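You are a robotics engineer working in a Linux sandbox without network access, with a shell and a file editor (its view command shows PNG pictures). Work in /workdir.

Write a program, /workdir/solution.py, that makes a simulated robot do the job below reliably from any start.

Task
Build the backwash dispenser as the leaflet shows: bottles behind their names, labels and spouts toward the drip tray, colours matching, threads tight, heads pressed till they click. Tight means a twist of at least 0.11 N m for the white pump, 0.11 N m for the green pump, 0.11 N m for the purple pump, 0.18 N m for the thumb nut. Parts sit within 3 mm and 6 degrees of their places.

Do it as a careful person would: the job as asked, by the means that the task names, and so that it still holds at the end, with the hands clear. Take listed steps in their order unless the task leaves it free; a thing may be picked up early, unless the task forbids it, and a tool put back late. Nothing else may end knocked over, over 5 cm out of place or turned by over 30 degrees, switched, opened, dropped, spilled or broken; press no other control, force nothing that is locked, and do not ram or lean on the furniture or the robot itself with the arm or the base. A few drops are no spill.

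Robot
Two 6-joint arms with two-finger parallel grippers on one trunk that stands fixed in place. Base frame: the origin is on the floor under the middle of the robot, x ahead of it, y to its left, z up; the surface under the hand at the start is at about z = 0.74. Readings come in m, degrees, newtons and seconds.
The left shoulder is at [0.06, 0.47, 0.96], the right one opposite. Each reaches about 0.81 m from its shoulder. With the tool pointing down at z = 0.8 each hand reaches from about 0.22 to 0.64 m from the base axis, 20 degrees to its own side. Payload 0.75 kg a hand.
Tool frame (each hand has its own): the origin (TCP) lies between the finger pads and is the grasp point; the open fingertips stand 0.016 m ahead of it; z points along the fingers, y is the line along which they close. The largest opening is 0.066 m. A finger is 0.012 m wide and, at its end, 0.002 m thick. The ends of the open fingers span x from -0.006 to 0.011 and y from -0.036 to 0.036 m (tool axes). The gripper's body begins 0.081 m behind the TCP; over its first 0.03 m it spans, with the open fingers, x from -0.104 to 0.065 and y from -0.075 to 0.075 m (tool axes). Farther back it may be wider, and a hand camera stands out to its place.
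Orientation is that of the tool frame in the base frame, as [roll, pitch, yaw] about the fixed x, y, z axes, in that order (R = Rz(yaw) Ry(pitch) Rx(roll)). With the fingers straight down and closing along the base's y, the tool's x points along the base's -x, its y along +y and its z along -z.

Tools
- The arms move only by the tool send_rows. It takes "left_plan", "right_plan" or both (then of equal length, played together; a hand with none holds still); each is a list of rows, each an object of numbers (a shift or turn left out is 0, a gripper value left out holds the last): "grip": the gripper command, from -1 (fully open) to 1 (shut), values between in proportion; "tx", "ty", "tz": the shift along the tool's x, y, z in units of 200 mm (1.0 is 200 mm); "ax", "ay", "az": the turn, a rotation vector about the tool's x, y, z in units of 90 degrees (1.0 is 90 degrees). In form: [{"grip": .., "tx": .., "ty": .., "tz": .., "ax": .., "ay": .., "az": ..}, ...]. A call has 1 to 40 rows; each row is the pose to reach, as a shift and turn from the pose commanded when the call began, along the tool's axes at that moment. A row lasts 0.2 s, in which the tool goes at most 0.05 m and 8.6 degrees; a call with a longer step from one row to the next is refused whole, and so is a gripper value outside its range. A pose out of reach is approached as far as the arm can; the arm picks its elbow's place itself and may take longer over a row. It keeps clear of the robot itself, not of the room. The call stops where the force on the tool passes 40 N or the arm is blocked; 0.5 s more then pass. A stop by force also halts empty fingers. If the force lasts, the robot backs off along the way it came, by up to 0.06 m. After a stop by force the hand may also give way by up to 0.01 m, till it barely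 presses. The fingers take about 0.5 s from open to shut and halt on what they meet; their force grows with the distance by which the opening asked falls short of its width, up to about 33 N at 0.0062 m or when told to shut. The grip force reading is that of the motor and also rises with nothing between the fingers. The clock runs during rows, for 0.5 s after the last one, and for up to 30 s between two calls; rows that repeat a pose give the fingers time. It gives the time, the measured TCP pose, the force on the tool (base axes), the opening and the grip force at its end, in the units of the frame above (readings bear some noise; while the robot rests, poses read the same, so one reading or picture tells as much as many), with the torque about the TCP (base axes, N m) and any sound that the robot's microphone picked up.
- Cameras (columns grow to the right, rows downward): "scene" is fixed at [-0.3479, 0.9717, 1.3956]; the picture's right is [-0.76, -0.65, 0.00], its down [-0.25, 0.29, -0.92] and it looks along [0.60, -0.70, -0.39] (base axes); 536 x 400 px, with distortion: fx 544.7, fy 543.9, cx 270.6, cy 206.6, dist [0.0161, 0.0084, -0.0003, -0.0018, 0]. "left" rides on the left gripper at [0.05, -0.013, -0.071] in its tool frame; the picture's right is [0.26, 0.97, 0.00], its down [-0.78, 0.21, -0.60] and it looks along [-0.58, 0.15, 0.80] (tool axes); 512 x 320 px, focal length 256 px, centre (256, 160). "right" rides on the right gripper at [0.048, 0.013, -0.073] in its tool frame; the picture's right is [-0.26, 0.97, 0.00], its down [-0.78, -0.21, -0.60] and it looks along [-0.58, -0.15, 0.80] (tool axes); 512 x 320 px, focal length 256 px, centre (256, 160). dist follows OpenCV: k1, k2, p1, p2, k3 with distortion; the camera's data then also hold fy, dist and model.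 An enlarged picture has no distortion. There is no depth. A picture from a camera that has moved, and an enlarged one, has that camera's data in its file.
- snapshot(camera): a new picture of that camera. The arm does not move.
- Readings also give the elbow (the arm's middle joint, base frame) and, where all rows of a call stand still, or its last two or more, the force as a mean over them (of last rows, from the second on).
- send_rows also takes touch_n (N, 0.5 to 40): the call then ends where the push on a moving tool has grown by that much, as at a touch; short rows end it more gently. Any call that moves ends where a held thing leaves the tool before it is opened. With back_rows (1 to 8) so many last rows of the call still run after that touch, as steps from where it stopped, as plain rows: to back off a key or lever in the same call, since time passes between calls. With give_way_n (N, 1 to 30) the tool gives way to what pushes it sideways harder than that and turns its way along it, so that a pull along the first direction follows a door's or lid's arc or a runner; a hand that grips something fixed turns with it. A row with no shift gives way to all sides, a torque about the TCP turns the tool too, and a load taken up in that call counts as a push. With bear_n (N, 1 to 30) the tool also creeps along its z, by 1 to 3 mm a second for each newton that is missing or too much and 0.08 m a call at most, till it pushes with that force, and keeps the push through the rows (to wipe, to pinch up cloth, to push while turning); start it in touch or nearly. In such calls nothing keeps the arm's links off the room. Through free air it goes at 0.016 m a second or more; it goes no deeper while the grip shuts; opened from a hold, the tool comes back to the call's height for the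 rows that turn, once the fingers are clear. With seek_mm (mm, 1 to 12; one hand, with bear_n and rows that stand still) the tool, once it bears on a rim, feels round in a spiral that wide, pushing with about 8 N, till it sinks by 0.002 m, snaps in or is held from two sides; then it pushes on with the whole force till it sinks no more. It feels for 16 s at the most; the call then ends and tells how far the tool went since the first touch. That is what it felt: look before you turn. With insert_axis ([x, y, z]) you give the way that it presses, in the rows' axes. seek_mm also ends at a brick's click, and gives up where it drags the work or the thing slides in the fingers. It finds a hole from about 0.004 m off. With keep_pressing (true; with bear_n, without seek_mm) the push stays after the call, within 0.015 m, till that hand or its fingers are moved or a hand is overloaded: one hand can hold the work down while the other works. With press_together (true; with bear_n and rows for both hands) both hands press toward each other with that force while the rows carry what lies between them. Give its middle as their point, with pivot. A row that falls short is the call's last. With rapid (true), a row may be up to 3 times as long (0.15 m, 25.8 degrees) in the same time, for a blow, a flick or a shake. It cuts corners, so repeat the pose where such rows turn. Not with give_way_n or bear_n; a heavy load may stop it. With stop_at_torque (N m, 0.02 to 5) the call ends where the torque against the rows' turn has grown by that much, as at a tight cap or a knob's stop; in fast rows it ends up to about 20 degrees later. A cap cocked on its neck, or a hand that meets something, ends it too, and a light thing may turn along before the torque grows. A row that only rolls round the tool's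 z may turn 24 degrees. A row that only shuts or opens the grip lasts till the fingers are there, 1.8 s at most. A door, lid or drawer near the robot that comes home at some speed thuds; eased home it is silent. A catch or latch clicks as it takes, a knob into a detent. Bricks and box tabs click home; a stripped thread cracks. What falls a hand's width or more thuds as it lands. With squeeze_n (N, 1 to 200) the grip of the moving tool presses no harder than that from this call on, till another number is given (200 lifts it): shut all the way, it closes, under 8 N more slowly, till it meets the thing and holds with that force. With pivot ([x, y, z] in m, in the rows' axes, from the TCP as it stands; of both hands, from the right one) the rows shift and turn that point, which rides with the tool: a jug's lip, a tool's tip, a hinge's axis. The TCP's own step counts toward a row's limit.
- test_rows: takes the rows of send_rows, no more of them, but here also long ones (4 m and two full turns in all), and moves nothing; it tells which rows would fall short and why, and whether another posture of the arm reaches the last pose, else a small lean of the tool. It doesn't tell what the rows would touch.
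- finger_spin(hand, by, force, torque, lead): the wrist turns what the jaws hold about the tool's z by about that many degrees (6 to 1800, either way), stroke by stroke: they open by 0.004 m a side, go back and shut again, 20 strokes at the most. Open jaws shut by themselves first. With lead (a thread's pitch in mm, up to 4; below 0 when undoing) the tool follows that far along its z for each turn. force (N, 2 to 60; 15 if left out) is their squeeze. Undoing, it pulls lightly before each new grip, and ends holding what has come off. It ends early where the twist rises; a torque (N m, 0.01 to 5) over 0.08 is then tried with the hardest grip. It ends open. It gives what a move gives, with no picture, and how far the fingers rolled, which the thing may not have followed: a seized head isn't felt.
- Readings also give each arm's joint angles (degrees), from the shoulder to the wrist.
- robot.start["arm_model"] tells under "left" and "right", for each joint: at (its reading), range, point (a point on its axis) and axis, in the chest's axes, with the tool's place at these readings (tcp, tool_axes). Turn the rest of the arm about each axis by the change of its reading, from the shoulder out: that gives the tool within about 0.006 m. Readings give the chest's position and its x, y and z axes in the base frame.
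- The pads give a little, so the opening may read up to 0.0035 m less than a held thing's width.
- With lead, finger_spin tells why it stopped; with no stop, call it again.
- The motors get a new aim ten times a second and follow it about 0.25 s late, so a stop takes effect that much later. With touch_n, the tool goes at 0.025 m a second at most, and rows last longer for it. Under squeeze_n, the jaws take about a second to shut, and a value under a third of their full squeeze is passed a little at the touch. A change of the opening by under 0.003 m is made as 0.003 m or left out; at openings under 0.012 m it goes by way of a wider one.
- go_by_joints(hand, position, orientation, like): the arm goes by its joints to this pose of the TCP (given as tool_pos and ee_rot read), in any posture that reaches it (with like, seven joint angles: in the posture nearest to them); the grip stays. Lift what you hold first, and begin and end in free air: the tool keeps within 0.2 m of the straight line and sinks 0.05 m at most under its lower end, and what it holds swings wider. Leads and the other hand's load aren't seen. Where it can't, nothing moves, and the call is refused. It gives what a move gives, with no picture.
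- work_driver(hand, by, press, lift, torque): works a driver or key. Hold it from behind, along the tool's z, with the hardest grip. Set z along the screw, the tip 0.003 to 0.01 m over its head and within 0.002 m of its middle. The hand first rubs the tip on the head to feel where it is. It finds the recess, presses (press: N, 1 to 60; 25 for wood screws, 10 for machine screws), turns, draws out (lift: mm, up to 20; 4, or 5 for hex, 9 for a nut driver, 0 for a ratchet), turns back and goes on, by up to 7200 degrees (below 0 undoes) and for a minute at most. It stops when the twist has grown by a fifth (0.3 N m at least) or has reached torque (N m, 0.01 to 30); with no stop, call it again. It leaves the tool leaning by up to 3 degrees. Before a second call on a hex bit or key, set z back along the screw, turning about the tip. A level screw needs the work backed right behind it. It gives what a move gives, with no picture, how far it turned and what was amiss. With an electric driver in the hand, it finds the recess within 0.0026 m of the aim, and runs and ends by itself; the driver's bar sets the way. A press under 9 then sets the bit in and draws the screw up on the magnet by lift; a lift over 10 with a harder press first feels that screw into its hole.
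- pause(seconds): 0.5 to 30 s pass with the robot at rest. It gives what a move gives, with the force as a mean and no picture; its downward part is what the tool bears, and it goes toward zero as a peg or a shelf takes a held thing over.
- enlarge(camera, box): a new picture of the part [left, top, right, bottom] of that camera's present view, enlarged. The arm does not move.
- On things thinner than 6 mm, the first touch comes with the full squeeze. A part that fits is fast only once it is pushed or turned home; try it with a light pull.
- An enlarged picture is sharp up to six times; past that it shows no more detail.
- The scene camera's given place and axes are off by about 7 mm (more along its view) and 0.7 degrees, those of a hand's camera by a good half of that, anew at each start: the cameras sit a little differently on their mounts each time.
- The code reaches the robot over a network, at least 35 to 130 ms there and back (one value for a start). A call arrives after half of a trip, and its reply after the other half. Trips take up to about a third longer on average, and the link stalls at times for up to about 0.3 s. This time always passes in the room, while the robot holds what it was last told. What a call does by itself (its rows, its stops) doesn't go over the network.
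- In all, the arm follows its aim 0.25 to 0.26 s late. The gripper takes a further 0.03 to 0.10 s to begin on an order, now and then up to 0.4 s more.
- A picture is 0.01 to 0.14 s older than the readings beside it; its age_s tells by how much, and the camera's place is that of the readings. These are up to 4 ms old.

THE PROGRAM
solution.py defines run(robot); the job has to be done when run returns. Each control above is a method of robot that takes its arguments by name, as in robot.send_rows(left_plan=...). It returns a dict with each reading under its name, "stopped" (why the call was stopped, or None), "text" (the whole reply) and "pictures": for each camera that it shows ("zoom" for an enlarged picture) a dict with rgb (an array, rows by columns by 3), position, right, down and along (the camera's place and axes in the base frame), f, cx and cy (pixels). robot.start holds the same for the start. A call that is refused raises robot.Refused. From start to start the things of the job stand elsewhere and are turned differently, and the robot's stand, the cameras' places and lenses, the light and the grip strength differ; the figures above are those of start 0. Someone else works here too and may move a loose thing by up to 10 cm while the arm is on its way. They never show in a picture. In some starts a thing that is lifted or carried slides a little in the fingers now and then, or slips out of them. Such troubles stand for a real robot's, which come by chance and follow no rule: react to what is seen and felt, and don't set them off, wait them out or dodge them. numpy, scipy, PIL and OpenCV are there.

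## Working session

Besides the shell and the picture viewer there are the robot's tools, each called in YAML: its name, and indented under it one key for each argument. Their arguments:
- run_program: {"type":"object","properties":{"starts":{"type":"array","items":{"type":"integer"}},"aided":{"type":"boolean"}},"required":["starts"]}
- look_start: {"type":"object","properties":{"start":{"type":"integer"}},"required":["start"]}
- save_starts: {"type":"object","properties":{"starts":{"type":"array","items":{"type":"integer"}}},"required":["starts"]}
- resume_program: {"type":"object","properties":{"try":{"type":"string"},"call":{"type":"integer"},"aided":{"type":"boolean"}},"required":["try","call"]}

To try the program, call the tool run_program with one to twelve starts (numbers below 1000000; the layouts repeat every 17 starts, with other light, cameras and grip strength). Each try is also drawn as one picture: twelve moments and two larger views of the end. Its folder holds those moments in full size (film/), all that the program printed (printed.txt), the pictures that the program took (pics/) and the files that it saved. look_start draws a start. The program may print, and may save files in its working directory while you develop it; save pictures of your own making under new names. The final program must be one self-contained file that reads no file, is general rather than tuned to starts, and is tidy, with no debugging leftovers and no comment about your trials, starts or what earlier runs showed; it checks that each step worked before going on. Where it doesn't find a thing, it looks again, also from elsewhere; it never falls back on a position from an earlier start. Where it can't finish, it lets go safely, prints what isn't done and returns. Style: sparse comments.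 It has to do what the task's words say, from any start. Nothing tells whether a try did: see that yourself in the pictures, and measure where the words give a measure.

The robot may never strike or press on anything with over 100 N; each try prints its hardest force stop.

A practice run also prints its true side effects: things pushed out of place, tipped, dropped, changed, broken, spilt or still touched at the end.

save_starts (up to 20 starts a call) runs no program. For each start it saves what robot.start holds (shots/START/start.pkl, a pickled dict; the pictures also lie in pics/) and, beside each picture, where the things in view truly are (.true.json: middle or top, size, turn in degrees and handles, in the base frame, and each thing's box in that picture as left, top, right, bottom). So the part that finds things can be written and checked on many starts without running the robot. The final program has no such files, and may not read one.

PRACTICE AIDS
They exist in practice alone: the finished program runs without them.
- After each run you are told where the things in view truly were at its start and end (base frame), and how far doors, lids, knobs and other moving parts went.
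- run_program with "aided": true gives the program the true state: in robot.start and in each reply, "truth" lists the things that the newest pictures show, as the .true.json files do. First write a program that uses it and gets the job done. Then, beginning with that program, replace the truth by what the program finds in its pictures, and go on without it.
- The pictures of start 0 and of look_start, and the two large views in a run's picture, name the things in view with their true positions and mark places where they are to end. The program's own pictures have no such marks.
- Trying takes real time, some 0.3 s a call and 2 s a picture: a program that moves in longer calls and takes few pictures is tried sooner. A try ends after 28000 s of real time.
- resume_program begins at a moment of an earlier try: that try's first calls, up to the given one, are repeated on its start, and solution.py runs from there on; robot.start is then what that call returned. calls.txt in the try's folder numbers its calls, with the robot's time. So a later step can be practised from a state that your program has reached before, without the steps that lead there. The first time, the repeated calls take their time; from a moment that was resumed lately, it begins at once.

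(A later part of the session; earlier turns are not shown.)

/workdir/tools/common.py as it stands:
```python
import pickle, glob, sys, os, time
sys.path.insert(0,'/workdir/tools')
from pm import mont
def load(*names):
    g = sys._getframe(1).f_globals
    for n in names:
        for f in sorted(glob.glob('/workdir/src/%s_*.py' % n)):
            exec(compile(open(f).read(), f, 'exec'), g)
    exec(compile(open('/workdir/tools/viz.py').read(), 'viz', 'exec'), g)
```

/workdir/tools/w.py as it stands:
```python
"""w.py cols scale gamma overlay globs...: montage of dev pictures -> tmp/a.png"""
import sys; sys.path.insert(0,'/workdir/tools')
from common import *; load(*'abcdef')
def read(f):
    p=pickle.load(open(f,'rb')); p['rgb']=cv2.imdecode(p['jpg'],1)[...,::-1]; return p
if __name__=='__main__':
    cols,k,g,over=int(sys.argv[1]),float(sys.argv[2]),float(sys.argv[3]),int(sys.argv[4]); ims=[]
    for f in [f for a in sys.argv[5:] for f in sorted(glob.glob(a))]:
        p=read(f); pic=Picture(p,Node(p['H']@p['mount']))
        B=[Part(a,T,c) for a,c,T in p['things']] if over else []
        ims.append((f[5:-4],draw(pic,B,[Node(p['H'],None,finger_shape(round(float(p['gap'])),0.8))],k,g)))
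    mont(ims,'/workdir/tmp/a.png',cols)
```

```bash
cd /workdir && cut -c1-220 runs/017_start35/out.txt; ls runs/017_start35 | tr '\n' ' '
```

```text
[0] plan ==== green pump left cost 3.9 relay grasp [-24.6  -3.    9.7] yaw -75.0 tilt 90.0 lean 15/15 q [-55.  53.  60.  17.  58. -56.] [   0.   21.  124.   28.   40. -137.]
[3] track (True, green pump, '0.94 46', '[ 0.52 -2.38 -0.61] mm [ 0.83 -0.69  0.  ] deg', '[-0.01 -0.   -0.  ] mm [ 0. -0.  0.] deg')
[5] track (True, green pump, '0.91 40', '[-0.03  0.8   0.11] mm [0.1  0.47 0.  ] deg', '[ 0.    0.   -0.01] mm [ 0. -0. -0.] deg')
[7] take (True, green pump, 'gap 18.9 of 19.4', '[-0.98 -0.65 -0.01] mm [ 0.17 -0.15  0.06] deg')
[9] measure ('0.90 39', '[-0.21 -0.88  0.54] mm [-2.    0.55  0.44] deg', 'sd', '[1.22 0.25 0.73] mm [0.49 3.95 0.25] deg', 'gap 18.9', array([-0.7, -1.3, -2.2]))
[11] measure ('0.94 38', '[-0.66  0.15  0.73] mm [-0.34  0.42 -0.43] deg', 'sd', '[1.21 0.25 0.74] mm [0.49 3.98 0.25] deg', 'gap 18.9', array([0.8, 0.7, 1. ]))
[16] plan ==== tray left cost 1.4 direct grasp [ 0.  33.  19.9] yaw -90.0 tilt 150.0 lean 30/30 q [ -46.   53.   69.  -27.   39. -121.] [ -27.   58.   58.  -28.   54. -104.]
[18] track (True, tray, '0.96 46', '[ 0.67 -4.23 -0.05] mm [-0.01 -0.    0.24] deg', '[ 0.33 -0.   -2.31] mm [-0.    0.02 -0.  ] deg')
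[20] track (True, tray, '0.91 44', '[-0.08  0.07 -0.01] mm [-0.01  0.    0.01] deg', '[ 0.03 -0.   -0.23] mm [ 0.   -0.02  0.  ] deg')
[22] take (True, tray, 'gap 45.0 of 46.0', '[ 0.71 -1.08  0.86] mm [ 0.14  0.23 -0.25] deg')
[24] measure ('0.96 31', '[-0.14 -0.92  0.35] mm [-0.08  0.28  0.42] deg', 'sd', '[2.78 0.17 1.75] mm [1.61 0.58 0.95] deg', 'gap 45.0', array([ 1.4,  0.6, -3.5]))
[26] measure ('0.77 32', '[ 0.63  2.61 -0.82] mm [-0.04 -7.31 -0.64] deg', 'sd', '[2.81 0.17 1.74] mm [1.63 0.74 0.96] deg', 'gap 45.0', array([-5.9,  3.4,  0.4]))
[28] watch ('0.94', '[1.44 0.14 2.22] mm [ 0.53 -0.51  0.2 ] deg')
[31] sight [ 2.06 -0.74 34.23  5.98  1.23  1.05] sc 0.55/133 stand 0.93 F [-4.2  2.3  0.3] err [-2.6  0.4 -6.8] tilt 1
[35] sight [ 1.65 -1.7  12.28 -0.44  0.21 -0.24] sc 0.57/128 stand 0.89 F [ 0.6 -1.1  4.4] err [-3.2  1.4 -7.7] tilt 7
[37]   settle True 2 [-1.73  1.62 -4.58] mm [ 0.45 -0.19  0.24] deg -> [ 0.47 -0.45  0.41] mm [ 0.14 -0.55 -0.07] deg
[40] sight [-0.66  0.47  4.64 -0.23 -1.46 -0.19] sc 0.62/130 stand 0.92 F [ 1.4 -2.4  3.2] err [-2.9  1.4 -9.4] tilt 3
[44] sight [-0.46 -1.79  3.31 -0.05  1.75 -0.27] sc 0.62/126 stand 0.93 F [-5.6  3.8  5.3] err [-4.1  0.1 -6.7] tilt 0
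[49] sight [-0.8  -2.11  8.34 -0.59  4.28  0.21] sc 0.64/128 stand 0.92 F [ 5.6 -3.8 -2.8] err [-3.  -2.1 -8.7] tilt 2
[59]   settle False 10 [ 0.7   2.14 -0.64] mm [ 0.77 -4.25 -0.21] deg -> [ 1.98 -0.45  0.21] mm [ 0.11 -0.68  0.25] deg
[62] sight [-1.66 -1.33  5.96  0.22 -2.32 -0.15] sc 0.81/131 stand 0.92 F [ 1.8 -1.2 -2.4] err [ -2.9  -3.5 -10. ] tilt 5
[72]   settle False 10 [1.6  1.4  1.74] mm [-0.33  2.31  0.15] deg -> [ 0.1   0.25 -0.09] mm [-0.28  3.49 -0.12] deg
[75] sight [ 1.84 -1.7   5.46  0.15 -8.2  -0.01] sc 0.70/134 stand 0.91 F [ 3.5 -1.4 -2.9] err [ -1.3  -5.8 -12.6] tilt 7
[85]   settle False 10 [-1.91  1.61  2.24] mm [-0.51  8.18  0.01] deg -> [-1.36  0.6  -2.65] mm [-0.81  7.8  -0.29] deg
[89] sight [ 3.05 -1.13  0.18  0.53 -2.2  -0.3 ] sc 0.55/93 stand 0.91 F [-5.9  1.8  1.1] err [ -1.2  -7.2 -11.8] tilt 1
[95] sight [ 1.   -1.49  1.23  0.91  1.68 -0.08] sc 0.51/178 stand 0.90 F [ 4.5 -1.1 -1.8] err [-2.6 -7.6 -8.8] tilt 0
[95] checkpoint 95
[95] plan ==== grid left cost 1.8 direct grasp [  6.  -35.   29.3] yaw 180.0 tilt 160.0 lean 20/20 q [-36.  45.  79.  -9.  72. -38.] [-40.  53.  61.  21.  52. 127.]
[98] track (False, grid, '0.22 114', '[ -6.75 -12.84  -0.01] mm [-0.    0.   -0.44] deg', '[ 0.16 -0.06 -1.76] mm [0.01 0.   0.  ] deg')
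[98] take (False, grid, 'gap 66.0 of 24.0', '[  1.56   1.8  -59.09] mm [-0.04 -0.26  0.05] deg')
[101] recheck (True, grid, True, '[400.4 115.7 740. ] yaw 5.9 tilt 0.1')
[101] plan ==== grid left cost 1.8 direct grasp [-6.  35.  29.3] yaw -0.0 tilt 160.0 lean 20/20 q [-53.  33. 104.  34.  35.  97.] [-40.  53.  61.  21.  52. 128.]
[103] track (True, grid, '0.84 115', '[-0.42 -4.56 -0.02] mm [-0.02  0.02  0.03] deg', '[ 0.11  0.01 -1.22] mm [0.05 0.08 0.02] deg')
[105] track (True, grid, '0.97 74', '[-0.19  0.44 -0.01] mm [-0.   -0.   -0.08] deg', '[ 0.04  0.   -0.42] mm [ 0.   -0.01  0.  ] deg')
[107] take (True, grid, 'gap 23.2 of 24.0', '[ 1.57 -0.73 -0.29] mm [ 0.12 -0.   -0.3 ] deg')
[109] measure ('0.94 62', '[ 0.29 -1.32  0.54] mm [0.03 0.86 0.01] deg', 'sd', '[0.23 0.55 0.37] mm [0.5  0.93 0.23] deg', 'gap 23.2', array([ 0.3, -0.7, -3.8]))
[111] measure ('0.90 61', '[ 0.83  0.67 -0.39] mm [ 0.76 -1.93  0.32] deg', 'sd', '[0.26 0.36 0.31] mm [0.37 1.01 0.17] deg', 'gap 23.2', array([-4.1,  4. , -0.6]))
[113] watch ('0.88', '[ 0.38  0.67 -0.21] mm [ 0.17  0.06 -0.41] deg')
[116] sight [ 0.07 -1.28 34.3   0.45 -0.41  0.58] sc 0.87/245 stand 0.88 F [-5.8  3.8 -0.1] err [-1.  -0.5 -2.2] tilt 1
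[120] sight [ 0.7  -2.73 24.2   0.04 -3.01 -0.76] sc 0.84/213 stand 0.88 F [-6.2  4.1  2.9] err [ 0.1 -0.8 -1.3] tilt 2
[130]   settle False 10 [-0.82  2.69 -4.7 ] mm [-0.18  3.01  0.76] deg -> [-1.67  0.96 -3.29] mm [-0.16  2.25 -0.26] deg
[133] sight [-0.75 -1.   23.14 -0.59  5.03  0.24] sc 0.90/221 stand 0.89 F [ 0.9 -2.1 20. ] err [-0.4  0.1 -2.4] tilt 6
[143]   settle False 10 [ 0.7   1.04 -3.64] mm [ 0.82 -5.   -0.24] deg -> [-1.71  0.88 -3.3 ] mm [ 2.59 -3.15  0.15] deg
[146] sight [-0.28 -0.69 22.02 -1.76  8.81 -0.03] sc 0.90/222 stand 0.89 F [ 5.1 -4.9 35.6] err [ 0.1  0.8 -2.7] tilt 12
[156]   settle False 10 [ 0.24  0.7  -2.52] mm [ 2.15 -8.72  0.03] deg -> [ 3.71 -1.76  7.51] mm [-0.38  2.56 -0.02] deg
[160] sight [ 0.26 -0.3  13.99 -2.04  2.55  0.01] sc 0.87/241 stand 0.88 F [-17.8   8.5  28.3] err [-0.1 -0.8 -1.5] tilt 2
[165] sight [ 0.53 -0.11 18.71  0.23 -1.62 -0.2 ] sc 0.82/264 stand 0.88 F [-3.3  1.3 -0.6] err [ 0.1 -1.2 -0.8] tilt 3
[169] sight [ 0.2  -1.08  5.13  0.59  2.2  -0.05] sc 0.83/243 stand 0.88 F [-11.3   7.4  12.1] err [-0.1 -0.3 -0.4] tilt 0
[174] sight [ 1.52  0.14 23.12  0.1  -2.56  0.18] sc 0.83/263 stand 0.87 F [ 0.2  0.3 -3.8] err [-0.1 -0.9 -0.4] tilt 2
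[184]   settle False 10 [-1.52 -0.21 -3.62] mm [-0.21  2.55 -0.18] deg -> [ 1.47 -0.47  2.44] mm [-0.66  1.84  0.12] deg
[187] sight [-1.65  0.54 16.64  0.65 -2.07 -0.1 ] sc 0.89/236 stand 0.88 F [-1.7  2.3  0. ] err [-0.2 -0.8 -0.9] tilt 2
[197]   settle False 10 [ 1.67 -0.46  2.86] mm [-0.74  2.04  0.1 ] deg -> [0.02 0.3  0.27] mm [-1.11  2.38 -0.19] deg
[200] sight [ 0.05 -0.18 19.14  1.03 -2.67  0.15] sc 0.87/236 stand 0.88 F [-0.8  1.   0.7] err [-0.6 -0.5 -1.4] tilt 2
[210]   settle False 10 [-0.06  0.18  0.36] mm [-1.14  2.62 -0.15] deg -> [-0.06  1.2   0.6 ] mm [-0.9   2.52 -0.38] deg
[214] sight [10.12 -2.56 18.54  0.15  0.37  0.01] sc 0.81/242 stand 0.89 F [-5.8  3.5 13.8] err [ 0.3 -1.2  0. ] tilt 2
[219] sight [ 1.25  0.91 26.39 -0.05 -2.29  0.39] sc 0.82/266 stand 0.88 F [-2.5  2.8  0.6] err [-0.4 -1.1 -0.1] tilt 2
[229]   settle False 10 [-1.21 -0.96 -6.89] mm [-0.05  2.29 -0.39] deg -> [ 1.07 -0.56  2.2 ] mm [-0.45  1.89 -0.08] deg
[232] sight [-1.18  0.61 16.83  0.48 -2.55 -0.03] sc 0.88/238 stand 0.88 F [-2.9  1.4  0. ] err [ 0.2 -0.7 -0.7] tilt 2
[242]   settle False 10 [ 1.2  -0.55  2.67] mm [-0.59  2.52  0.03] deg -> [ 0.59 -0.96  2.49] mm [-0.73  2.79 -0.34] deg
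[245] sight [-0.49  0.99 16.79  0.51 -3.3   0.37] sc 0.84/239 stand 0.88 F [-0.3  1.8  0.3] err [-0.4 -1.3 -0.7] tilt 2
[255]   settle False 10 [ 0.54 -0.97  2.71] mm [-0.65  3.27 -0.37] deg -> [-0.62  0.45  1.75] mm [-0.66  3.79  0.1 ] deg
[259] sight [ 4.73 -1.85 18.06  0.4   1.92 -0.6 ] sc 0.81/243 stand 0.88 F [-13.2   8.3  16.9] err [ 0.3 -0.8 -0.5] tilt 1
[264] sight [ 1.15 -0.38 27.05 -0.01 -3.31  0.01] sc 0.87/238 stand 0.88 F [-3.1  3.9  0.5] err [-0.7 -1.4 -0.5] tilt 3
[274]   settle False 10 [-1.17  0.33 -7.55] mm [-0.14  3.31 -0.01] deg -> [ 0.7   1.49 -0.49] mm [-0.58  1.84 -0.16] deg
[277] sight [-0.42 -1.97 19.89  0.3  -2.62  0.2 ] sc 0.84/238 stand 0.88 F [-3.9  3.8  0.2] err [ 0.  -1.2 -0.6] tilt 1
[287]   settle False 10 [ 0.33  1.99 -0.39] mm [-0.41  2.6  -0.2 ] deg -> [-0.9   0.74 -0.31] mm [-1.23  2.76  0.41] deg
[290] sight [ 1.1  -0.11 19.67  0.9  -2.76 -0.21] sc 0.85/238 stand 0.88 F [ 1.3 -0.8 -0.5] err [-0.6 -0.4 -0.9] tilt 2
[300]   settle False 10 [-1.1   0.06 -0.17] mm [-1.02  2.72  0.21] deg -> [-0.53 -0.8  -0.54] mm [-1.27  2.47 -0.01] deg
[304] sight [ 8.47 -2.44 18.46  0.22  0.97  0.28] sc 0.85/244 stand 0.88 F [-9.1  8.  16.1] err [-0.1 -1.2 -0. ] tilt 2
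[305] Traceback (most recent call last):
  File "solution.py", line 2114, in run
    try: main(robot)
         ~~~~^^^^^^^
  File "solution.py", line 2177, in run
    w.install(p); checkpoint(w)
    ~~~~~~~~~^^^
  File "solution.py", line 2054, in install
    raise Trouble(f'the {part} does not go in')
<run_path>.Trouble: the grid does not go in

[305] end: real 248 s, cpu 14 s, clock 274.4
calls.txt film film.png log.pkl out.txt p00003w.pkl p00005w.pkl p00009w.pkl p00011w.pkl p00018w.pkl p00020w.pkl p00024w.pkl p00026w.pkl p00028w.pkl p00029w.pkl p00030w.pkl p00031z.pkl p00033w.pkl p00034w.pkl p00035z.pkl p00038w.pkl p00039w.pkl p00040z.pkl p00042w.pkl p00043w.pkl p00044z.pkl p00047w.pkl p00048w.pkl p00049z.pkl p00060w.pkl p00061w.pkl p00062z.pkl p00073w.pkl p00074w.pkl p00075z.pkl p00087w.pkl p00088w.pkl p00089z.pkl p00093w.pkl p00094w.pkl p00095z.pkl p00098w.pkl p00100w.pkl p00101z.pkl p00103w.pkl p00105w.pkl p00109w.pkl p00111w.pkl p00113w.pkl p00114w.pkl p00115w.pkl p00116z.pkl p00118w.pkl p00119w.pkl p00120z.pkl p00131w.pkl p00132w.pkl p00133z.pkl p00144w.pkl p00145w.pkl p00146z.pkl p00158w.pkl p00159w.pkl p00160z.pkl p00163w.pkl p00164w.pkl p00165z.pkl p00167w.pkl p00168w.pkl p00169z.pkl p00172w.pkl p00173w.pkl p00174z.pkl p00185w.pkl p00186w.pkl p00187z.pkl p00198w.pkl p00199w.pkl p00200z.pkl p00212w.pkl p00213w.pkl p00214z.pkl p00217w.pkl p00218w.pkl p00219z.pkl p00230w.pkl p00231w.pkl p00232z.pkl p00243w.pkl p00244w.pkl p00245z.pkl p00257w.pkl p00258w.pkl p00259z.pkl p00262w.pkl p00263w.pkl p00264z.pkl p00275w.pkl p00276w.pkl p00277z.pkl p00288w.pkl p00289w.pkl p00290z.pkl p00302w.pkl p00303w.pkl p00304z.pkl pics printed.txt solution.py state00095.pkl 
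```

```bash
cd /workdir && python tools/w.py 3 1.0 0.7 1 runs/017_start35/p000{24w,26w,29w,30w,31z,35z}.pkl && python -c "
from PIL import Image; print(Image.open('tmp/a.png').size)"
```

```text
(1536, 640)
```

View /workdir/tmp/a.png

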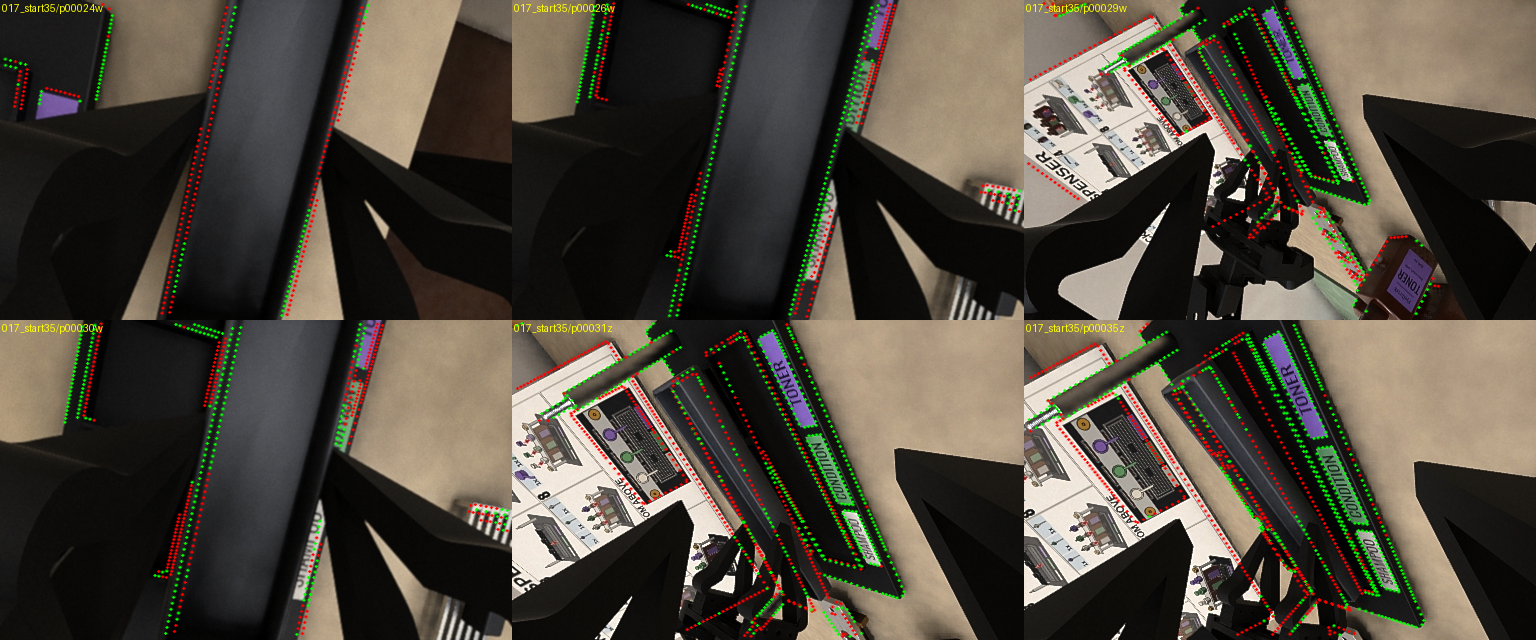

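```bash
cd /workdir && python tools/w.py 2 1.7 0.45 1 runs/017_start35/p000{31z,44z,89z,95z}.pkl
```

```text
(no output)
```

View /workdir/tmp/a.png

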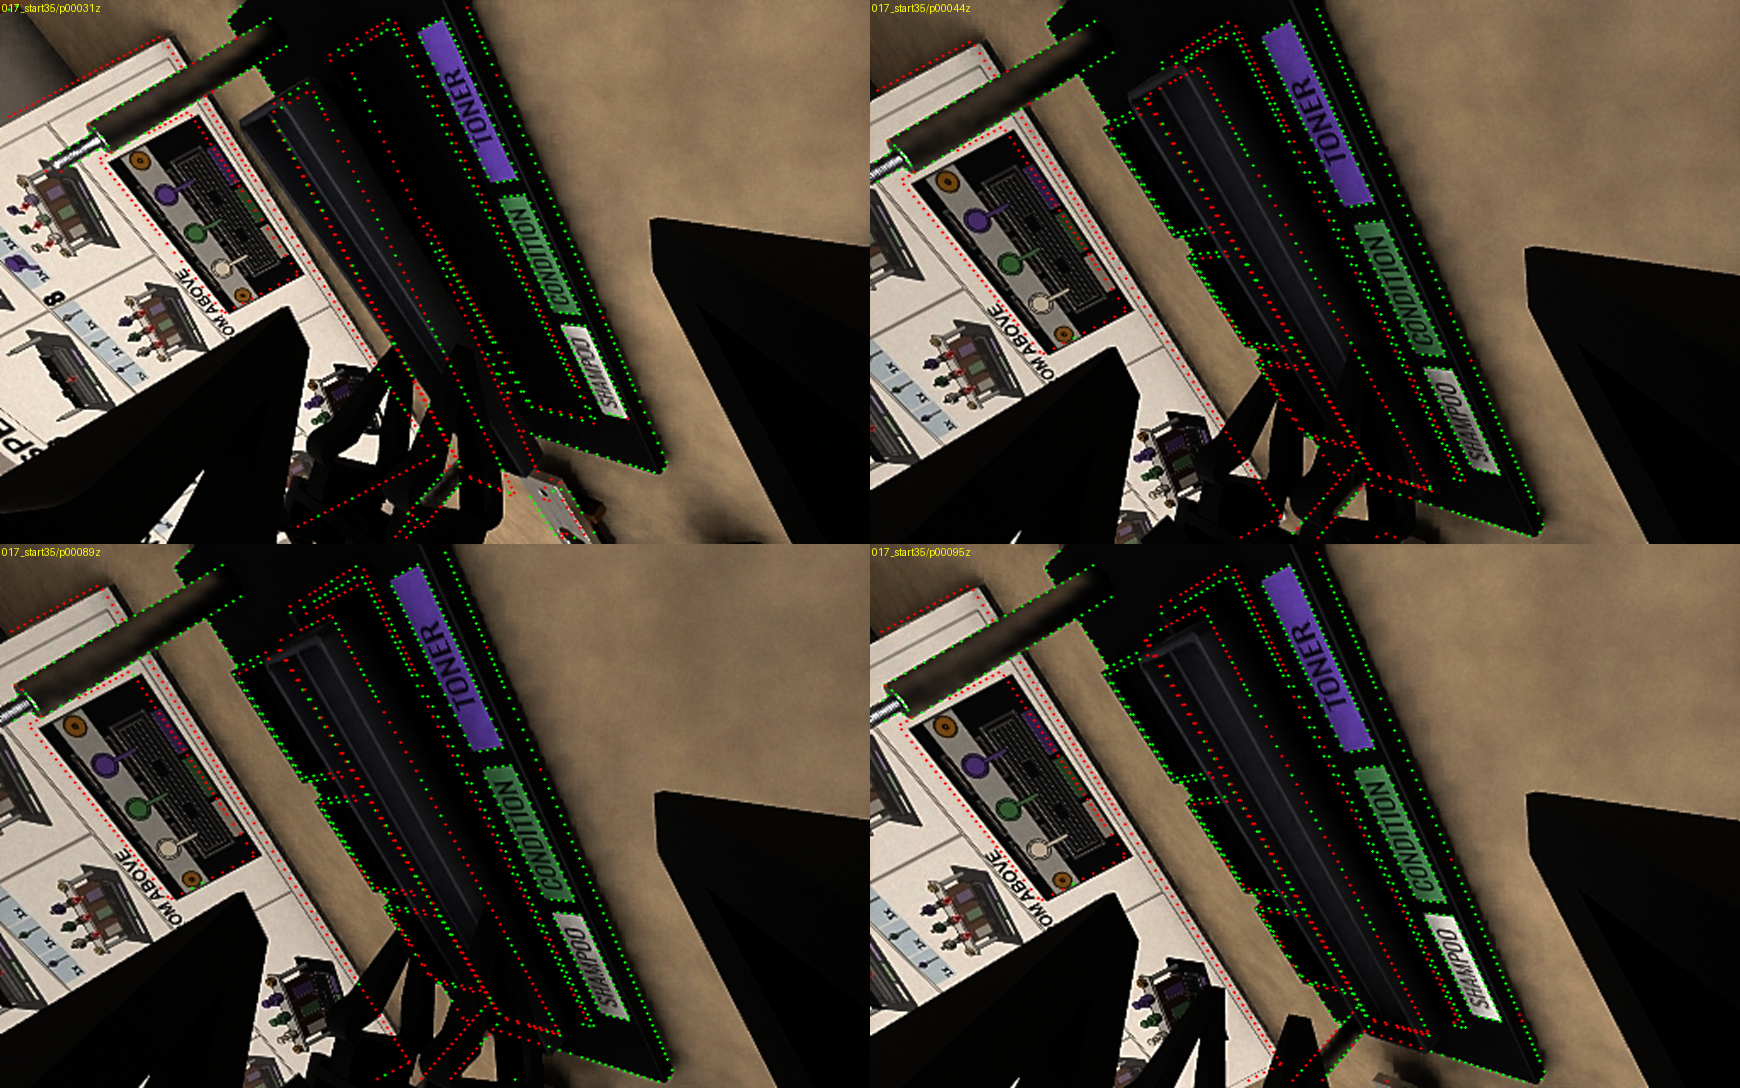

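```bash
cd /workdir && cut -c1-170 runs/017_start37/out.txt | head -48; python - <<'E'
import pickle,glob
for f in ['runs/017_start35/p00020w.pkl','runs/017_start35/p00024w.pkl','runs/017_start35/p00026w.pkl','runs/017_start35/p00031z.pkl','runs/017_start35/p00044z.pkl','runs/017_start35/p00095z.pkl','runs/017_start35/p00169z.pkl','runs/017_start35/p00304z.pkl']:
    p=pickle.load(open(f,'rb'))
    for t in p['truth'] or []:
        if 'tray' in t['name'] or 'grid' in t['name'] or 'stand' in t['name']: print(f[-10:],{k:v for k,v in t.items() if k not in('box','boxes')})
E
```

```text
[0] plan ==== tray right cost 1.0 direct grasp [  0.  -31.7  21.2] yaw 90.0 tilt 160.0 lean 20/20 q [ 52.  53.  66. -11.  77. -28.] [ 38.  55.  59.  19.  53. 125.]
[3] track (True, tray, '0.87 42', '[ 0.31  5.51 -0.04] mm [ 0.   -0.    0.28] deg', '[ 0.15 -0.01 -1.73] mm [0.   0.01 0.  ] deg')
[5] track (True, tray, '0.90 45', '[-0.13 -2.39 -0.01] mm [0.01 0.   0.1 ] deg', '[ 0.06  0.   -0.6 ] mm [-0.01 -0.01 -0.  ] deg')
[7]   settle True 1 [-1.04 -1.11 -3.41] mm [-0.25  0.3   0.24] deg -> [-0.14 -0.01  0.3 ] mm [-0.44  0.41  0.1 ] deg
[8] take (True, tray, 'gap 44.7 of 46.0', '[ 0.35 -0.36  1.3 ] mm [ 0.34 -0.46  0.23] deg')
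[10] measure ('0.92 40', '[-0.81 -0.53  0.14] mm [0.36 0.02 0.38] deg', 'sd', '[0.94 0.15 0.49] mm [1.07 0.59 0.43] deg', 'gap 44.7', array([ 0.3,  0. , -2.4]))
[13] measure ('0.81 39', '[ 1.25  2.52 -0.98] mm [0.   0.33 0.08] deg', 'sd', '[1.09 0.17 0.56] mm [1.07 0.72 0.46] deg', 'gap 44.7', array([0.3, 0.1, 0.7]))
[15] watch ('0.87', '[0.38 2.07 1.26] mm [ 0.35 -0.46 -0.02] deg')
[18] sight [ 3.86  0.82 34.71 -0.16 -0.2  -0.07] sc 0.70/137 stand 0.89 F [0.8 0.9 1.7] err [ 0.9 -1.  -4.3] tilt 0
[22] sight [-0.22 -0.96  9.26 -0.25  1.98  0.04] sc 0.60/135 stand 0.90 F [ 0.3 -0.3  2. ] err [ 1.1 -0.6 -4.7] tilt 0
[32]   settle False 10 [ 0.27  0.95 -1.56] mm [ 0.14 -1.99 -0.04] deg -> [0.7  0.49 5.  ] mm [ 0.07 -1.61 -0.11] deg
[35] sight [-0.25 -0.02  2.47  0.25  1.54  0.21] sc 0.73/109 stand 0.91 F [-3.8 -1.8 -0.2] err [ 1.  -0.7 -5.5] tilt 0
[39] sight [ 0.78  0.61  0.06  0.12 -0.34  0.05] sc 0.84/102 stand 0.89 F [ 2.2 -0.2  1.1] err [ 1.8 -0.1 -5.9] tilt 2
[45] sight [ 1.21  1.29 -1.82 -0.02  1.85 -0.1 ] sc 0.76/146 stand 0.89 F [ 4.   4.2 -1.9] err [ 1.6  0.6 -5.8] tilt 0
[45] checkpoint 45
[45] plan ==== grid right cost 1.8 direct grasp [ -6.  -35.   29.3] yaw -0.0 tilt 160.0 lean 20/20 q [54. 46. 78. 19. 67. 53.] [  48.   53.   62.  -19.   53. -116.]
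[48] track (True, grid, '0.91 106', '[ 2.38 -1.08 -0.03] mm [-0.    0.03  0.43] deg', '[ 0.13  0.   -1.52] mm [0.03 0.1  0.01] deg')
[50] track (True, grid, '0.87 105', '[ 0.01 -0.1  -0.  ] mm [-0.   -0.01  0.09] deg', '[-0.  0. -0.] mm [ 0.01 -0.04  0.  ] deg')
[52] take (True, grid, 'gap 23.1 of 24.0', '[ 0.53 -1.17  0.6 ] mm [-0.15  0.14  0.18] deg')
[54] measure ('0.86 61', '[ 0.29 -0.63  0.95] mm [ 0.32 -0.9   0.09] deg', 'sd', '[0.24 0.59 0.4 ] mm [0.46 0.91 0.19] deg', 'gap 23.1', array([ 0.7,  0.3, -2.8]))
[56] measure ('0.92 61', '[ 0.28 -0.32 -0.48] mm [-0.45 -0.39 -0.09] deg', 'sd', '[0.24 0.46 0.35] mm [0.39 0.94 0.16] deg', 'gap 23.1', array([-2.5, -3.3,  0.3]))
[58] watch ('0.85', '[ 0.05 -2.68  0.38] mm [-0.1   0.19 -0.18] deg')
[61] sight [ 1.52  0.74 41.75 -0.31 -0.03 -0.77] sc 0.81/247 stand 0.85 F [-2.  -3.2  0.1] err [-0.4  0.1 -1.7] tilt 0
[65] sight [-0.44 -0.23 22.54 -0.47  2.38  0.16] sc 0.77/250 stand 0.86 F [1.1 0.3 1.1] err [ 0.2  0.2 -1. ] tilt 0
[69] sight [ 1.35  1.42 11.97 -0.45 -3.23  0.78] sc 0.70/235 stand 0.86 F [-7.5 -6.1 19.9] err [-0.4 -0.2 -0.6] tilt 6
[74] sight [ 1.22  0.87 26.8   0.38  1.17  0.12] sc 0.74/246 stand 0.86 F [-2.8 -3.  -0.6] err [-0.4 -1.   0.3] tilt 3
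[77]   settle True 3 [-1.26 -0.8  -7.3 ] mm [-0.45 -1.14 -0.12] deg -> [ 0.08 -0.14  0.52] mm [-0.14 -1.69 -0.18] deg
[80] sight [ 0.17  0.21 19.13  0.6   0.98  0.13] sc 0.78/242 stand 0.86 F [-4.4 -4.6  0.7] err [-0.5 -1.6 -0.4] tilt 3
[84] sight [-0.58  0.02 10.16 -0.76  2.96  0.36] sc 0.66/259 stand 0.87 F [-8.7 -7.8 15.6] err [ 0.2 -1.5 -2.4] tilt 19
[89] sight [ 0.35 -1.41 25.25 -0.87  3.58 -0.22] sc 0.66/250 stand 0.86 F [-0.9 -1.7  0.4] err [ 0.3 -1.9 -2.3] tilt 23
[99]   settle False 10 [-0.27  1.42 -5.75] mm [ 0.67 -3.62  0.22] deg -> [0.69 2.54 1.9 ] mm [ 0.26 -3.36 -0.32] deg
[102] sight [-0.56 -3.1  17.16 -0.02  3.51  0.45] sc 0.67/252 stand 0.86 F [-2.6 -3.5 -0.5] err [ 0.2 -1.8 -3.4] tilt 23
[112]   settle False 10 [0.74 3.06 2.34] mm [-0.18 -3.51 -0.45] deg -> [-0.65 -0.35  1.39] mm [-1.14 -3.16 -0.15] deg
[115] sight [ 1.17  0.49 17.72  0.69  2.1  -0.13] sc 0.67/253 stand 0.86 F [-1.2 -1.4  0. ] err [ 0.8 -2.4 -3.8] tilt 23
[125]   settle False 10 [-1.2  -0.43  1.78] mm [-0.81 -2.06  0.13] deg -> [-0.09 -0.36  2.69] mm [-0.82 -2.16  0.03] deg
[129] sight [ 0.01  6.9  13.22  0.37  2.4   0.79] sc 0.64/268 stand 0.87 F [-1.7 -2.   9.2] err [ 0.1 -1.9 -1.3] tilt 27
[134] sight [-0.04  0.25 26.51  0.53 -0.06  0.05] sc 0.63/259 stand 0.88 F [-1.8 -1.6  1.2] err [-0.  -1.5  0. ] tilt 29
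[138] sight [ 4.74  7.18 17.33  1.34  0.15 -0.09] sc 0.65/248 stand 0.85 F [-5.6 -3.6 10.9] err [ 0.2 -1.1  1.8] tilt 31
[143] sight [ 2.97 -3.44 26.    0.51  0.14 -0.14] sc 0.65/265 stand 0.87 F [1.4 1.5 1.3] err [-0.2 -1.4  2.5] tilt 31
[153]   settle False 10 [-2.78  3.6  -6.5 ] mm [-0.51 -0.11  0.14] deg -> [-0.88 -0.03  2.15] mm [-2.25 -2.06 -0.34] deg
[156] sight [ 0.02  0.37 16.71  1.84  2.88  1.02] sc 0.64/264 stand 0.87 F [1.1 0.4 7.1] err [-0.2 -1.8  2.2] tilt 28
[166]   settle False 10 [-0.04 -0.36  2.79] mm [-2.   -2.77 -1.02] deg -> [ 0.46 -0.85  2.29] mm [-2.21 -2.92 -0.42] deg
[169] sight [-0.37  1.16 16.33  1.75  2.13  0.77] sc 0.66/264 stand 0.87 F [1.4 2.2 2.1] err [ 0.3 -1.   1.8] tilt 27
[179]   settle False 10 [ 0.31 -1.17  3.17] mm [-1.87 -2.03 -0.77] deg -> [0.96 1.11 3.61] mm [-1.54 -2.05  0.14] deg
[183] sight [ 2.36  2.48 16.86  1.22  2.31  0.34] sc 0.67/264 stand 0.86 F [-13.8 -14.2  19.3] err [0.1 0.3 4.3] tilt 28
[184] Traceback (most recent call last):
  File "solution.py", line 2114, in run
    try: main(robot)
00020w.pkl {'name': 'drip tray', 'centre': [0.444, -0.039, 0.749], 'size': [0.21, 0.046, 0.018], 'yaw': -86.0, 'tilt': 0, 'foot_top_z': [0.74, 0.758]}
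00020w.pkl {'name': 'drip grid', 'centre': [0.394, 0.212, 0.755], 'size': [0.202, 0.038, 0.03], 'yaw': -84.0, 'tilt': 0, 'foot_top_z': [0.74, 0.77]}
00020w.pkl {'name': 'dispenser stand', 'centre': [0.588, 0.102, 0.804], 'size': [0.292, 0.152, 0.128], 'yaw': -88.0, 'tilt': 0, 'foot_top_z': [0.74, 0.868]}
00024w.pkl {'name': 'drip tray', 'centre': [0.44, -0.037, 0.791], 'size': [0.21, 0.046, 0.018], 'yaw': -87.0, 'tilt': 1, 'foot_top_z': [0.78, 0.802]}
00024w.pkl {'name': 'drip grid', 'centre': [0.394, 0.212, 0.755], 'size': [0.202, 0.038, 0.03], 'yaw': -84.0, 'tilt': 0, 'foot_top_z': [0.74, 0.77]}
00024w.pkl {'name': 'dispenser stand', 'centre': [0.588, 0.102, 0.804], 'size': [0.292, 0.152, 0.128], 'yaw': -88.0, 'tilt': 0, 'foot_top_z': [0.74, 0.868]}
00026w.pkl {'name': 'drip tray', 'centre': [0.569, 0.099, 0.798], 'size': [0.21, 0.046, 0.018], 'yaw': -87.0, 'tilt': 1, 'foot_top_z': [0.788, 0.808]}
00026w.pkl {'name': 'drip grid', 'centre': [0.394, 0.212, 0.755], 'size': [0.202, 0.038, 0.03], 'yaw': -84.0, 'tilt': 0, 'foot_top_z': [0.74, 0.77]}
00026w.pkl {'name': 'dispenser stand', 'centre': [0.588, 0.102, 0.804], 'size': [0.292, 0.152, 0.128], 'yaw': -88.0, 'tilt': 0, 'foot_top_z': [0.74, 0.868]}
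00031z.pkl {'name': 'drip tray', 'centre': [0.569, 0.099, 0.798], 'size': [0.21, 0.046, 0.018], 'yaw': -87.0, 'tilt': 1, 'foot_top_z': [0.788, 0.808]}
00031z.pkl {'name': 'drip grid', 'centre': [0.394, 0.212, 0.755], 'size': [0.202, 0.038, 0.03], 'yaw': -84.0, 'tilt': 0, 'foot_top_z': [0.74, 0.77]}
00031z.pkl {'name': 'dispenser stand', 'centre': [0.588, 0.102, 0.804], 'size': [0.292, 0.152, 0.128], 'yaw': -88.0, 'tilt': 0, 'foot_top_z': [0.74, 0.868]}
00044z.pkl {'name': 'drip tray', 'centre': [0.568, 0.099, 0.767], 'size': [0.21, 0.046, 0.018], 'yaw': -88.0, 'tilt': 0, 'foot_top_z': [0.758, 0.776]}
00044z.pkl {'name': 'drip grid', 'centre': [0.394, 0.212, 0.755], 'size': [0.202, 0.038, 0.03], 'yaw': -84.0, 'tilt': 0, 'foot_top_z': [0.74, 0.77]}
00044z.pkl {'name': 'dispenser stand', 'centre': [0.588, 0.102, 0.804], 'size': [0.292, 0.152, 0.128], 'yaw': -88.0, 'tilt': 0, 'foot_top_z': [0.74, 0.868]}
00095z.pkl {'name': 'drip tray', 'centre': [0.568, 0.107, 0.767], 'size': [0.21, 0.046, 0.018], 'yaw': -88.0, 'tilt': 0, 'foot_top_z': [0.758, 0.776]}
00095z.pkl {'name': 'drip grid', 'centre': [0.394, 0.212, 0.755], 'size': [0.202, 0.038, 0.03], 'yaw': -84.0, 'tilt': 0, 'foot_top_z': [0.74, 0.77]}
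00095z.pkl {'name': 'dispenser stand', 'centre': [0.588, 0.102, 0.804], 'size': [0.292, 0.152, 0.128], 'yaw': -88.0, 'tilt': 0, 'foot_top_z': [0.74, 0.868]}
00169z.pkl {'name': 'drip tray', 'centre': [0.564, 0.1, 0.761], 'size': [0.21, 0.046, 0.018], 'yaw': -88.0, 'tilt': 0, 'foot_top_z': [0.752, 0.77]}
00169z.pkl {'name': 'drip grid', 'centre': [0.565, 0.1, 0.771], 'size': [0.202, 0.038, 0.03], 'yaw': -88.0, 'tilt': 0, 'foot_top_z': [0.756, 0.786]}
00169z.pkl {'name': 'dispenser stand', 'centre': [0.588, 0.102, 0.804], 'size': [0.292, 0.152, 0.128], 'yaw': -88.0, 'tilt': 0, 'foot_top_z': [0.74, 0.868]}
00304z.pkl {'name': 'drip tray', 'centre': [0.566, 0.1, 0.767], 'size': [0.21, 0.046, 0.018], 'yaw': -88.0, 'tilt': 17, 'foot_top_z': [0.752, 0.782]}
00304z.pkl {'name': 'drip grid', 'centre': [0.573, 0.1, 0.784], 'size': [0.202, 0.038, 0.03], 'yaw': -88.0, 'tilt': 2, 'foot_top_z': [0.769, 0.8]}
00304z.pkl {'name': 'dispenser stand', 'centre': [0.588, 0.102, 0.804], 'size': [0.292, 0.152, 0.128], 'yaw': -88.0, 'tilt': 0, 'foot_top_z': [0.74, 0.868]}
```

```bash
cd /workdir && cat tools/shapefit.py tools/vdata.py tools/viz.py; sed -n 1,30p tools/pmodels.py; cat tmp/m4.py; ls runs | tr '\n' ' '
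```

```text
class PShape(Shape):
    counts = None
    def __init__(s, counts=None):
        super().__init__(); s.given = None if counts is None else list(counts); s.counts = []
    def count(s, length):
        n = s.given.pop(0) if s.given is not None else super().count(length)
        s.counts.append(n); return n
    def done(s):
        super().done(); s.edges[:, 13] = np.arange(len(s.edges)); return s
def shapefit(build, P, fixed, jobs, rounds=(3, 2, 1.5, 1.5), sig=1.5):
    """jobs: (pics, bodies, free, priors, others, mine)"""
    keys = [k for k in P if k not in fixed]; P0 = dict(P)
    for reach in rounds:
        s = PShape(); build(s, **P); s.done()
        D = []
        for k in keys:
            t = PShape(s.counts); build(t, **{**P, k: P[k] + 0.01}); E = np.vstack(t.rows)
            D.append(np.c_[E[:, :3] - s.edges[:, :3], np.abs(E[:, 9]) - np.abs(s.edges[:, 9])] / 0.01)
        D = np.array(D); HH = np.eye(len(keys)) / sig ** 2; bb = np.array([P0[k] - P[k] for k in keys]) / sig ** 2; sc = []
        for pics, bodies, free, priors, others, mine in jobs:
            for b in mine: b.shape = s
            F = Fit(pics, bodies, free, others, reach, priors); n = 6 * len(free)
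            sc += [F.score(b) for b in mine if F.seen.get(b, 0) > 3]
            H = np.zeros((n + len(keys),) * 2); b = np.zeros(n + len(keys))
            for i, node in enumerate(free):
                H[6*i:6*i+6, 6*i:6*i+6] = np.linalg.inv(free[node]); b[6*i:6*i+6] = H[6*i:6*i+6, 6*i:6*i+6] @ twist(inv(node.rel) @ priors[node])
            for pic in pics:
              for body in bodies:
                t = Track(pic, body, list(others) + list(bodies), reach)
                if not len(t.local): continue
                blur = max(0.25, (reach - 1) / 2)
                J, miss, w = t.rows(F.nodes + [t.body], blur); w = w * max(1, blur / 0.4) ** 2
                g = J[:, n:n + 3]; K = np.zeros((len(J), len(keys)))
                if t.body in mine:
                    side = unit(t.local - s.edges[t.curve, :3])
                    K = ((D[:, t.curve, :3] + D[:, t.curve, 3:] * side) * g).sum(2).T
                J = np.c_[J[:, :n], K]; H += J.T @ (J * w[:, None]); b += J.T @ (w * miss)
            G = H[n:, :n] @ np.linalg.inv(H[:n, :n]); HH += H[n:, n:] - G @ H[:n, n:]; bb += b[n:] - G @ b[:n]
        d = np.linalg.solve(HH, bb)
        for k, v in zip(keys, d): P[k] += v
    sd = np.sqrt(np.diag(np.linalg.inv(HH)))
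    print(build.__name__, 'n', len(sc), 'score', np.percentile(sc, [0, 10, 50, 90]), ', '.join('%s=%.2f(%.2f)' % (k, P[k], e) for k, e in zip(keys, sd)))
    return P
exec(open('/workdir/tools/shapefit.py').read()); exec(open('/workdir/tools/pmodels.py').read())
def fingers(g):
    s=Shape()
    for k in (1,-1):
        s.hull([(x,k*(g/2+t),17) for x in(-5,13) for t in(-4,6)]+[(x,k*(g/2+t),-50) for x in(-34,34) for t in(2,34)])
    return s.done()
VIEWS=pickle.load(open('/workdir/tools/views.pkl','rb'))
np.set_printoptions(precision=2, suppress=True, linewidth=170)
def cam_of(p): return frame(Rotation.from_matrix(np.c_[p['right'], p['down'], p['along']]).as_matrix(), p['position'])
def draw(pic, bodies, others=(), k=2, gain=1.0):
    im = cv2.resize((255*(pic.rgb/255.)**(1/gain)).astype(np.uint8), None, fx=k, fy=k, interpolation=cv2.INTER_CUBIC)
    for b in bodies:
        t = Track(pic, b, list(others) + list(bodies), 1.5)
        if not len(t.local): continue
        hit = t.match(0.35)[4] > 0.25
        for u, h in zip(t.u, hit):
            cv2.circle(im, tuple(int(round(v)) for v in ((u + .5) * k - .5) * 16), 14, (0, 255, 0) if h else (255, 0, 0), -1, cv2.LINE_AA, 4)
    return im
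def ortho(pic, T, xr, yr, res=0.2, grid=10, gain=1.0):
    xs = np.arange(xr[0], xr[1], res); ys = np.arange(yr[1], yr[0], -res)
    X = np.stack([*np.meshgrid(xs, ys), np.zeros((len(ys), len(xs)))], -1) * MM
    im = sample((255*(pic.rgb/255.)**(1/gain)).astype(np.uint8), pic.project(apply(T, X)))
    for x in range(int(np.ceil(xr[0] / grid)) * grid, int(xr[1]), grid):
        for y in range(int(np.ceil(yr[0] / grid)) * grid, int(yr[1]), grid):
            cv2.drawMarker(im, (round((x - xr[0]) / res), round((yr[1] - y) / res)), (255, 0, 0) if x and y else (0, 255, 255), cv2.MARKER_CROSS, 4)
        cv2.putText(im, str(x), (round((x - xr[0]) / res) - 8, im.shape[0] - 3), 0, 0.3, (0, 0, 255))
    for y in range(int(np.ceil(yr[0] / grid)) * grid, int(yr[1]), grid):
        cv2.putText(im, str(y), (0, round((yr[1] - y) / res) + 3), 0, 0.3, (0, 0, 255))
    return im
def stand(s, h, row, pitch, pin, wall, rim, t0, t1, ty, trim, n0, n1, nw, py, pr, sh, sr):
    s.block(pm(76), pm(146), (0, h), 0.8, pol=1)
    for y in (-pitch, 0, pitch):
        s.rect((n0, n1), pm(nw, y), h + 0.2, pol=-1)
    for x, y, z in [(pm(pin, row), pm(pin, y), rim) for y in (-pitch, 0, pitch)] + [((t0, t1), pm(ty), trim)]:
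        walls(s, x, y, (h, z), wall, 0.3)
    for y in (-py, py):
        s.drum(h, sh, pr, at=(row, y)); s.ring(sh, pr, (row, y), 1)
        s.drum(sh, 126, sr, at=(row, y)); s.ring(128, sr - 0.8, (row, y), 1)
def walls(s, x, y, z, wall, weight):
    X, Y = (x[0] - wall, x[1] + wall), (y[0] - wall, y[1] + wall)
    for i in (0, 1):
        s.box((x[i], X[i]), Y, z); s.box(X, (y[i], Y[i]), z)
    s.rect(x, y, z[1], weight=weight); s.rect(X, Y, z[1], weight=weight)
def bottle(s, w, h, r, nr, tr, mr, lw, l0, l1, sh, fr, tw):
    s.hull([(a * x, b * y, z) for a in (-1, 1) for b in (-1, 1) for v, z in ((w, 0), (w, sh), (tw, h)) for x, y in ((v, v - 3), (v - 3, v))])
    s.uprights(pm(w), pm(w), (3, sh), r); s.rect(pm(w), pm(w), 0, -1, fr, trim=6); s.rect(pm(w), pm(w), sh, 1, 0.8, trim=6); s.rect(pm(tw), pm(tw), h, 1, 0.8, trim=5)
    s.drum(h, 110, nr); s.drum(110, 124, tr); s.ring(124, tr, up=1); s.ring(124, mr, pol=1)
    for k in (-1, 1):
        s.edge((-w, k * lw, l0), (-w, k * lw, l1), (0, k, 0), pol=-1)
        z = l1 if k > 0 else l0
        s.edge((-w, -lw, z), (-w, lw, z), (0, 0, k), pol=-1)
def bar(s, w, l, h, pitch, hr, py, sr):
    s.block(pm(w), pm(l), (0, h))
    for y, r in ((-pitch, hr), (0, hr), (pitch, hr), (-py, sr), (py, sr)): s.ring(h, r, (0, y))
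def tray(s, w, l, h, wall, r):
    s.rect(pm(w), pm(l), h, 1, r, 1, trim=3); s.rect(pm(w), pm(l), 0, -1, r, 1, 0.5, 3); s.box(pm(w), pm(l), (0, 2.5))
    for k in (-1, 1):
        s.box((k * w, k * (w - wall)), pm(l), (0, h)); s.box(pm(w), (k * l, k * (l - wall)), (0, h))
    s.rect(pm(w - wall), pm(l - wall), h - 0.3, weight=0.3)
import sys; sys.path.insert(0,'tools')
from common import *; load('a','b','d'); exec(open('tools/vdata.py').read())
FIX=dict(stand=[],bottle=[],bar=['l','h'],tray=['l','h'],grid=['l','th'],nut=[],head=[],pump=[],holder=['l'])
out=[]
for kind in sys.argv[1:]:
    SH={k:make(k) for k in PAR}; cand=[]
    for rec in VIEWS:
        for v in rec['views']:
            if v['score']<0.5: continue
            cam=Node(v['C']); 
            for f in v['files']:
                d=pickle.load(open(f,'rb')); sz=np.array(d['rgb'].shape[1::-1])
                for t in rec['truth']:
                    if kind_of(t['name'])==kind:
                        c=apply(inv(v['C']),t['centre']); u=c[:2]/c[2]*d['f']+(d['cx'],d['cy']); px=max(t['size'])*d['f']/c[2]
                        if (u>min(px*.25,110)).all() and (u<sz-min(px*.25,110)).all() and px<900: cand.append((px*(3 if v['cam']=='scene' else 1),f,v,rec,t))
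    cand.sort(key=lambda c:-c[0]); jobs=[]
    for px,f,v,rec,t in cand[:25]+cand[25:200:9]*(kind in('stand','bar','holder')):
        cam=Node(v['C']); pic=Picture(pickle.load(open(f,'rb')),cam)
        others=[Node(true_pose(o),None,SH[kind_of(o['name'])]) for o in rec['truth'] if o is not t and kind_of(o['name'])!='pump']
        if v['H'] is not None: others.append(Node(inv(v['C0'])@v['H'],cam,fingers(66)))
        b=Node(true_pose(t),None,SH[kind]); cov=spread(2,0.6)
        if kind=='pump':
            poses=[shift(*t['centre'])@turn(EZ,a)@turn(EY,t['tilt'])@shift(z=0.0305) for a in range(0,360,4)]
            c=search(pic,b,poses,5,others,on_table=False); b.T=c[0][1]; cov=spread(1.5,(3,3,.1))
        T=b.rel
        for r in (5,3): F=Fit([pic],[b],{b:cov},others,r,{b:T})
        if F.score(b)>0.45: jobs.append(([pic],[b],{b:cov},{b:T},others,[b]))
    PAR[kind]=shapefit(globals()[kind],dict(PAR[kind]),FIX[kind],jobs,(1.5,)*8,sig=3)
    out+=[('',draw(j[0][0],j[1],j[4],k=1,gain=1.4)) for j in jobs[0:8:2]]
pickle.dump(PAR,open('tools/par.pkl','wb'))
mont(out,'tmp/a.png',4,0.9)
002_start0 003_start0 004_start2 005_start2 005_start5 005_start9 006_start0 006_start1 006_start12 006_start13 006_start15 006_start16 006_start6 006_start7 007_start2 008_start2 009_start16 010_start6 011_start6 012_start17 012_start18 012_start19 012_start20 012_start21 012_start22 012_start24 012_start25 012_start26 012_start27 012_start28 012_start29 013_start30 013_start31 013_start32 013_start33 014_start34 014_start35 014_start36 014_start37 014_start39 014_start42 015_start35 015_start36 016_start34 017_start35 017_start37 
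```

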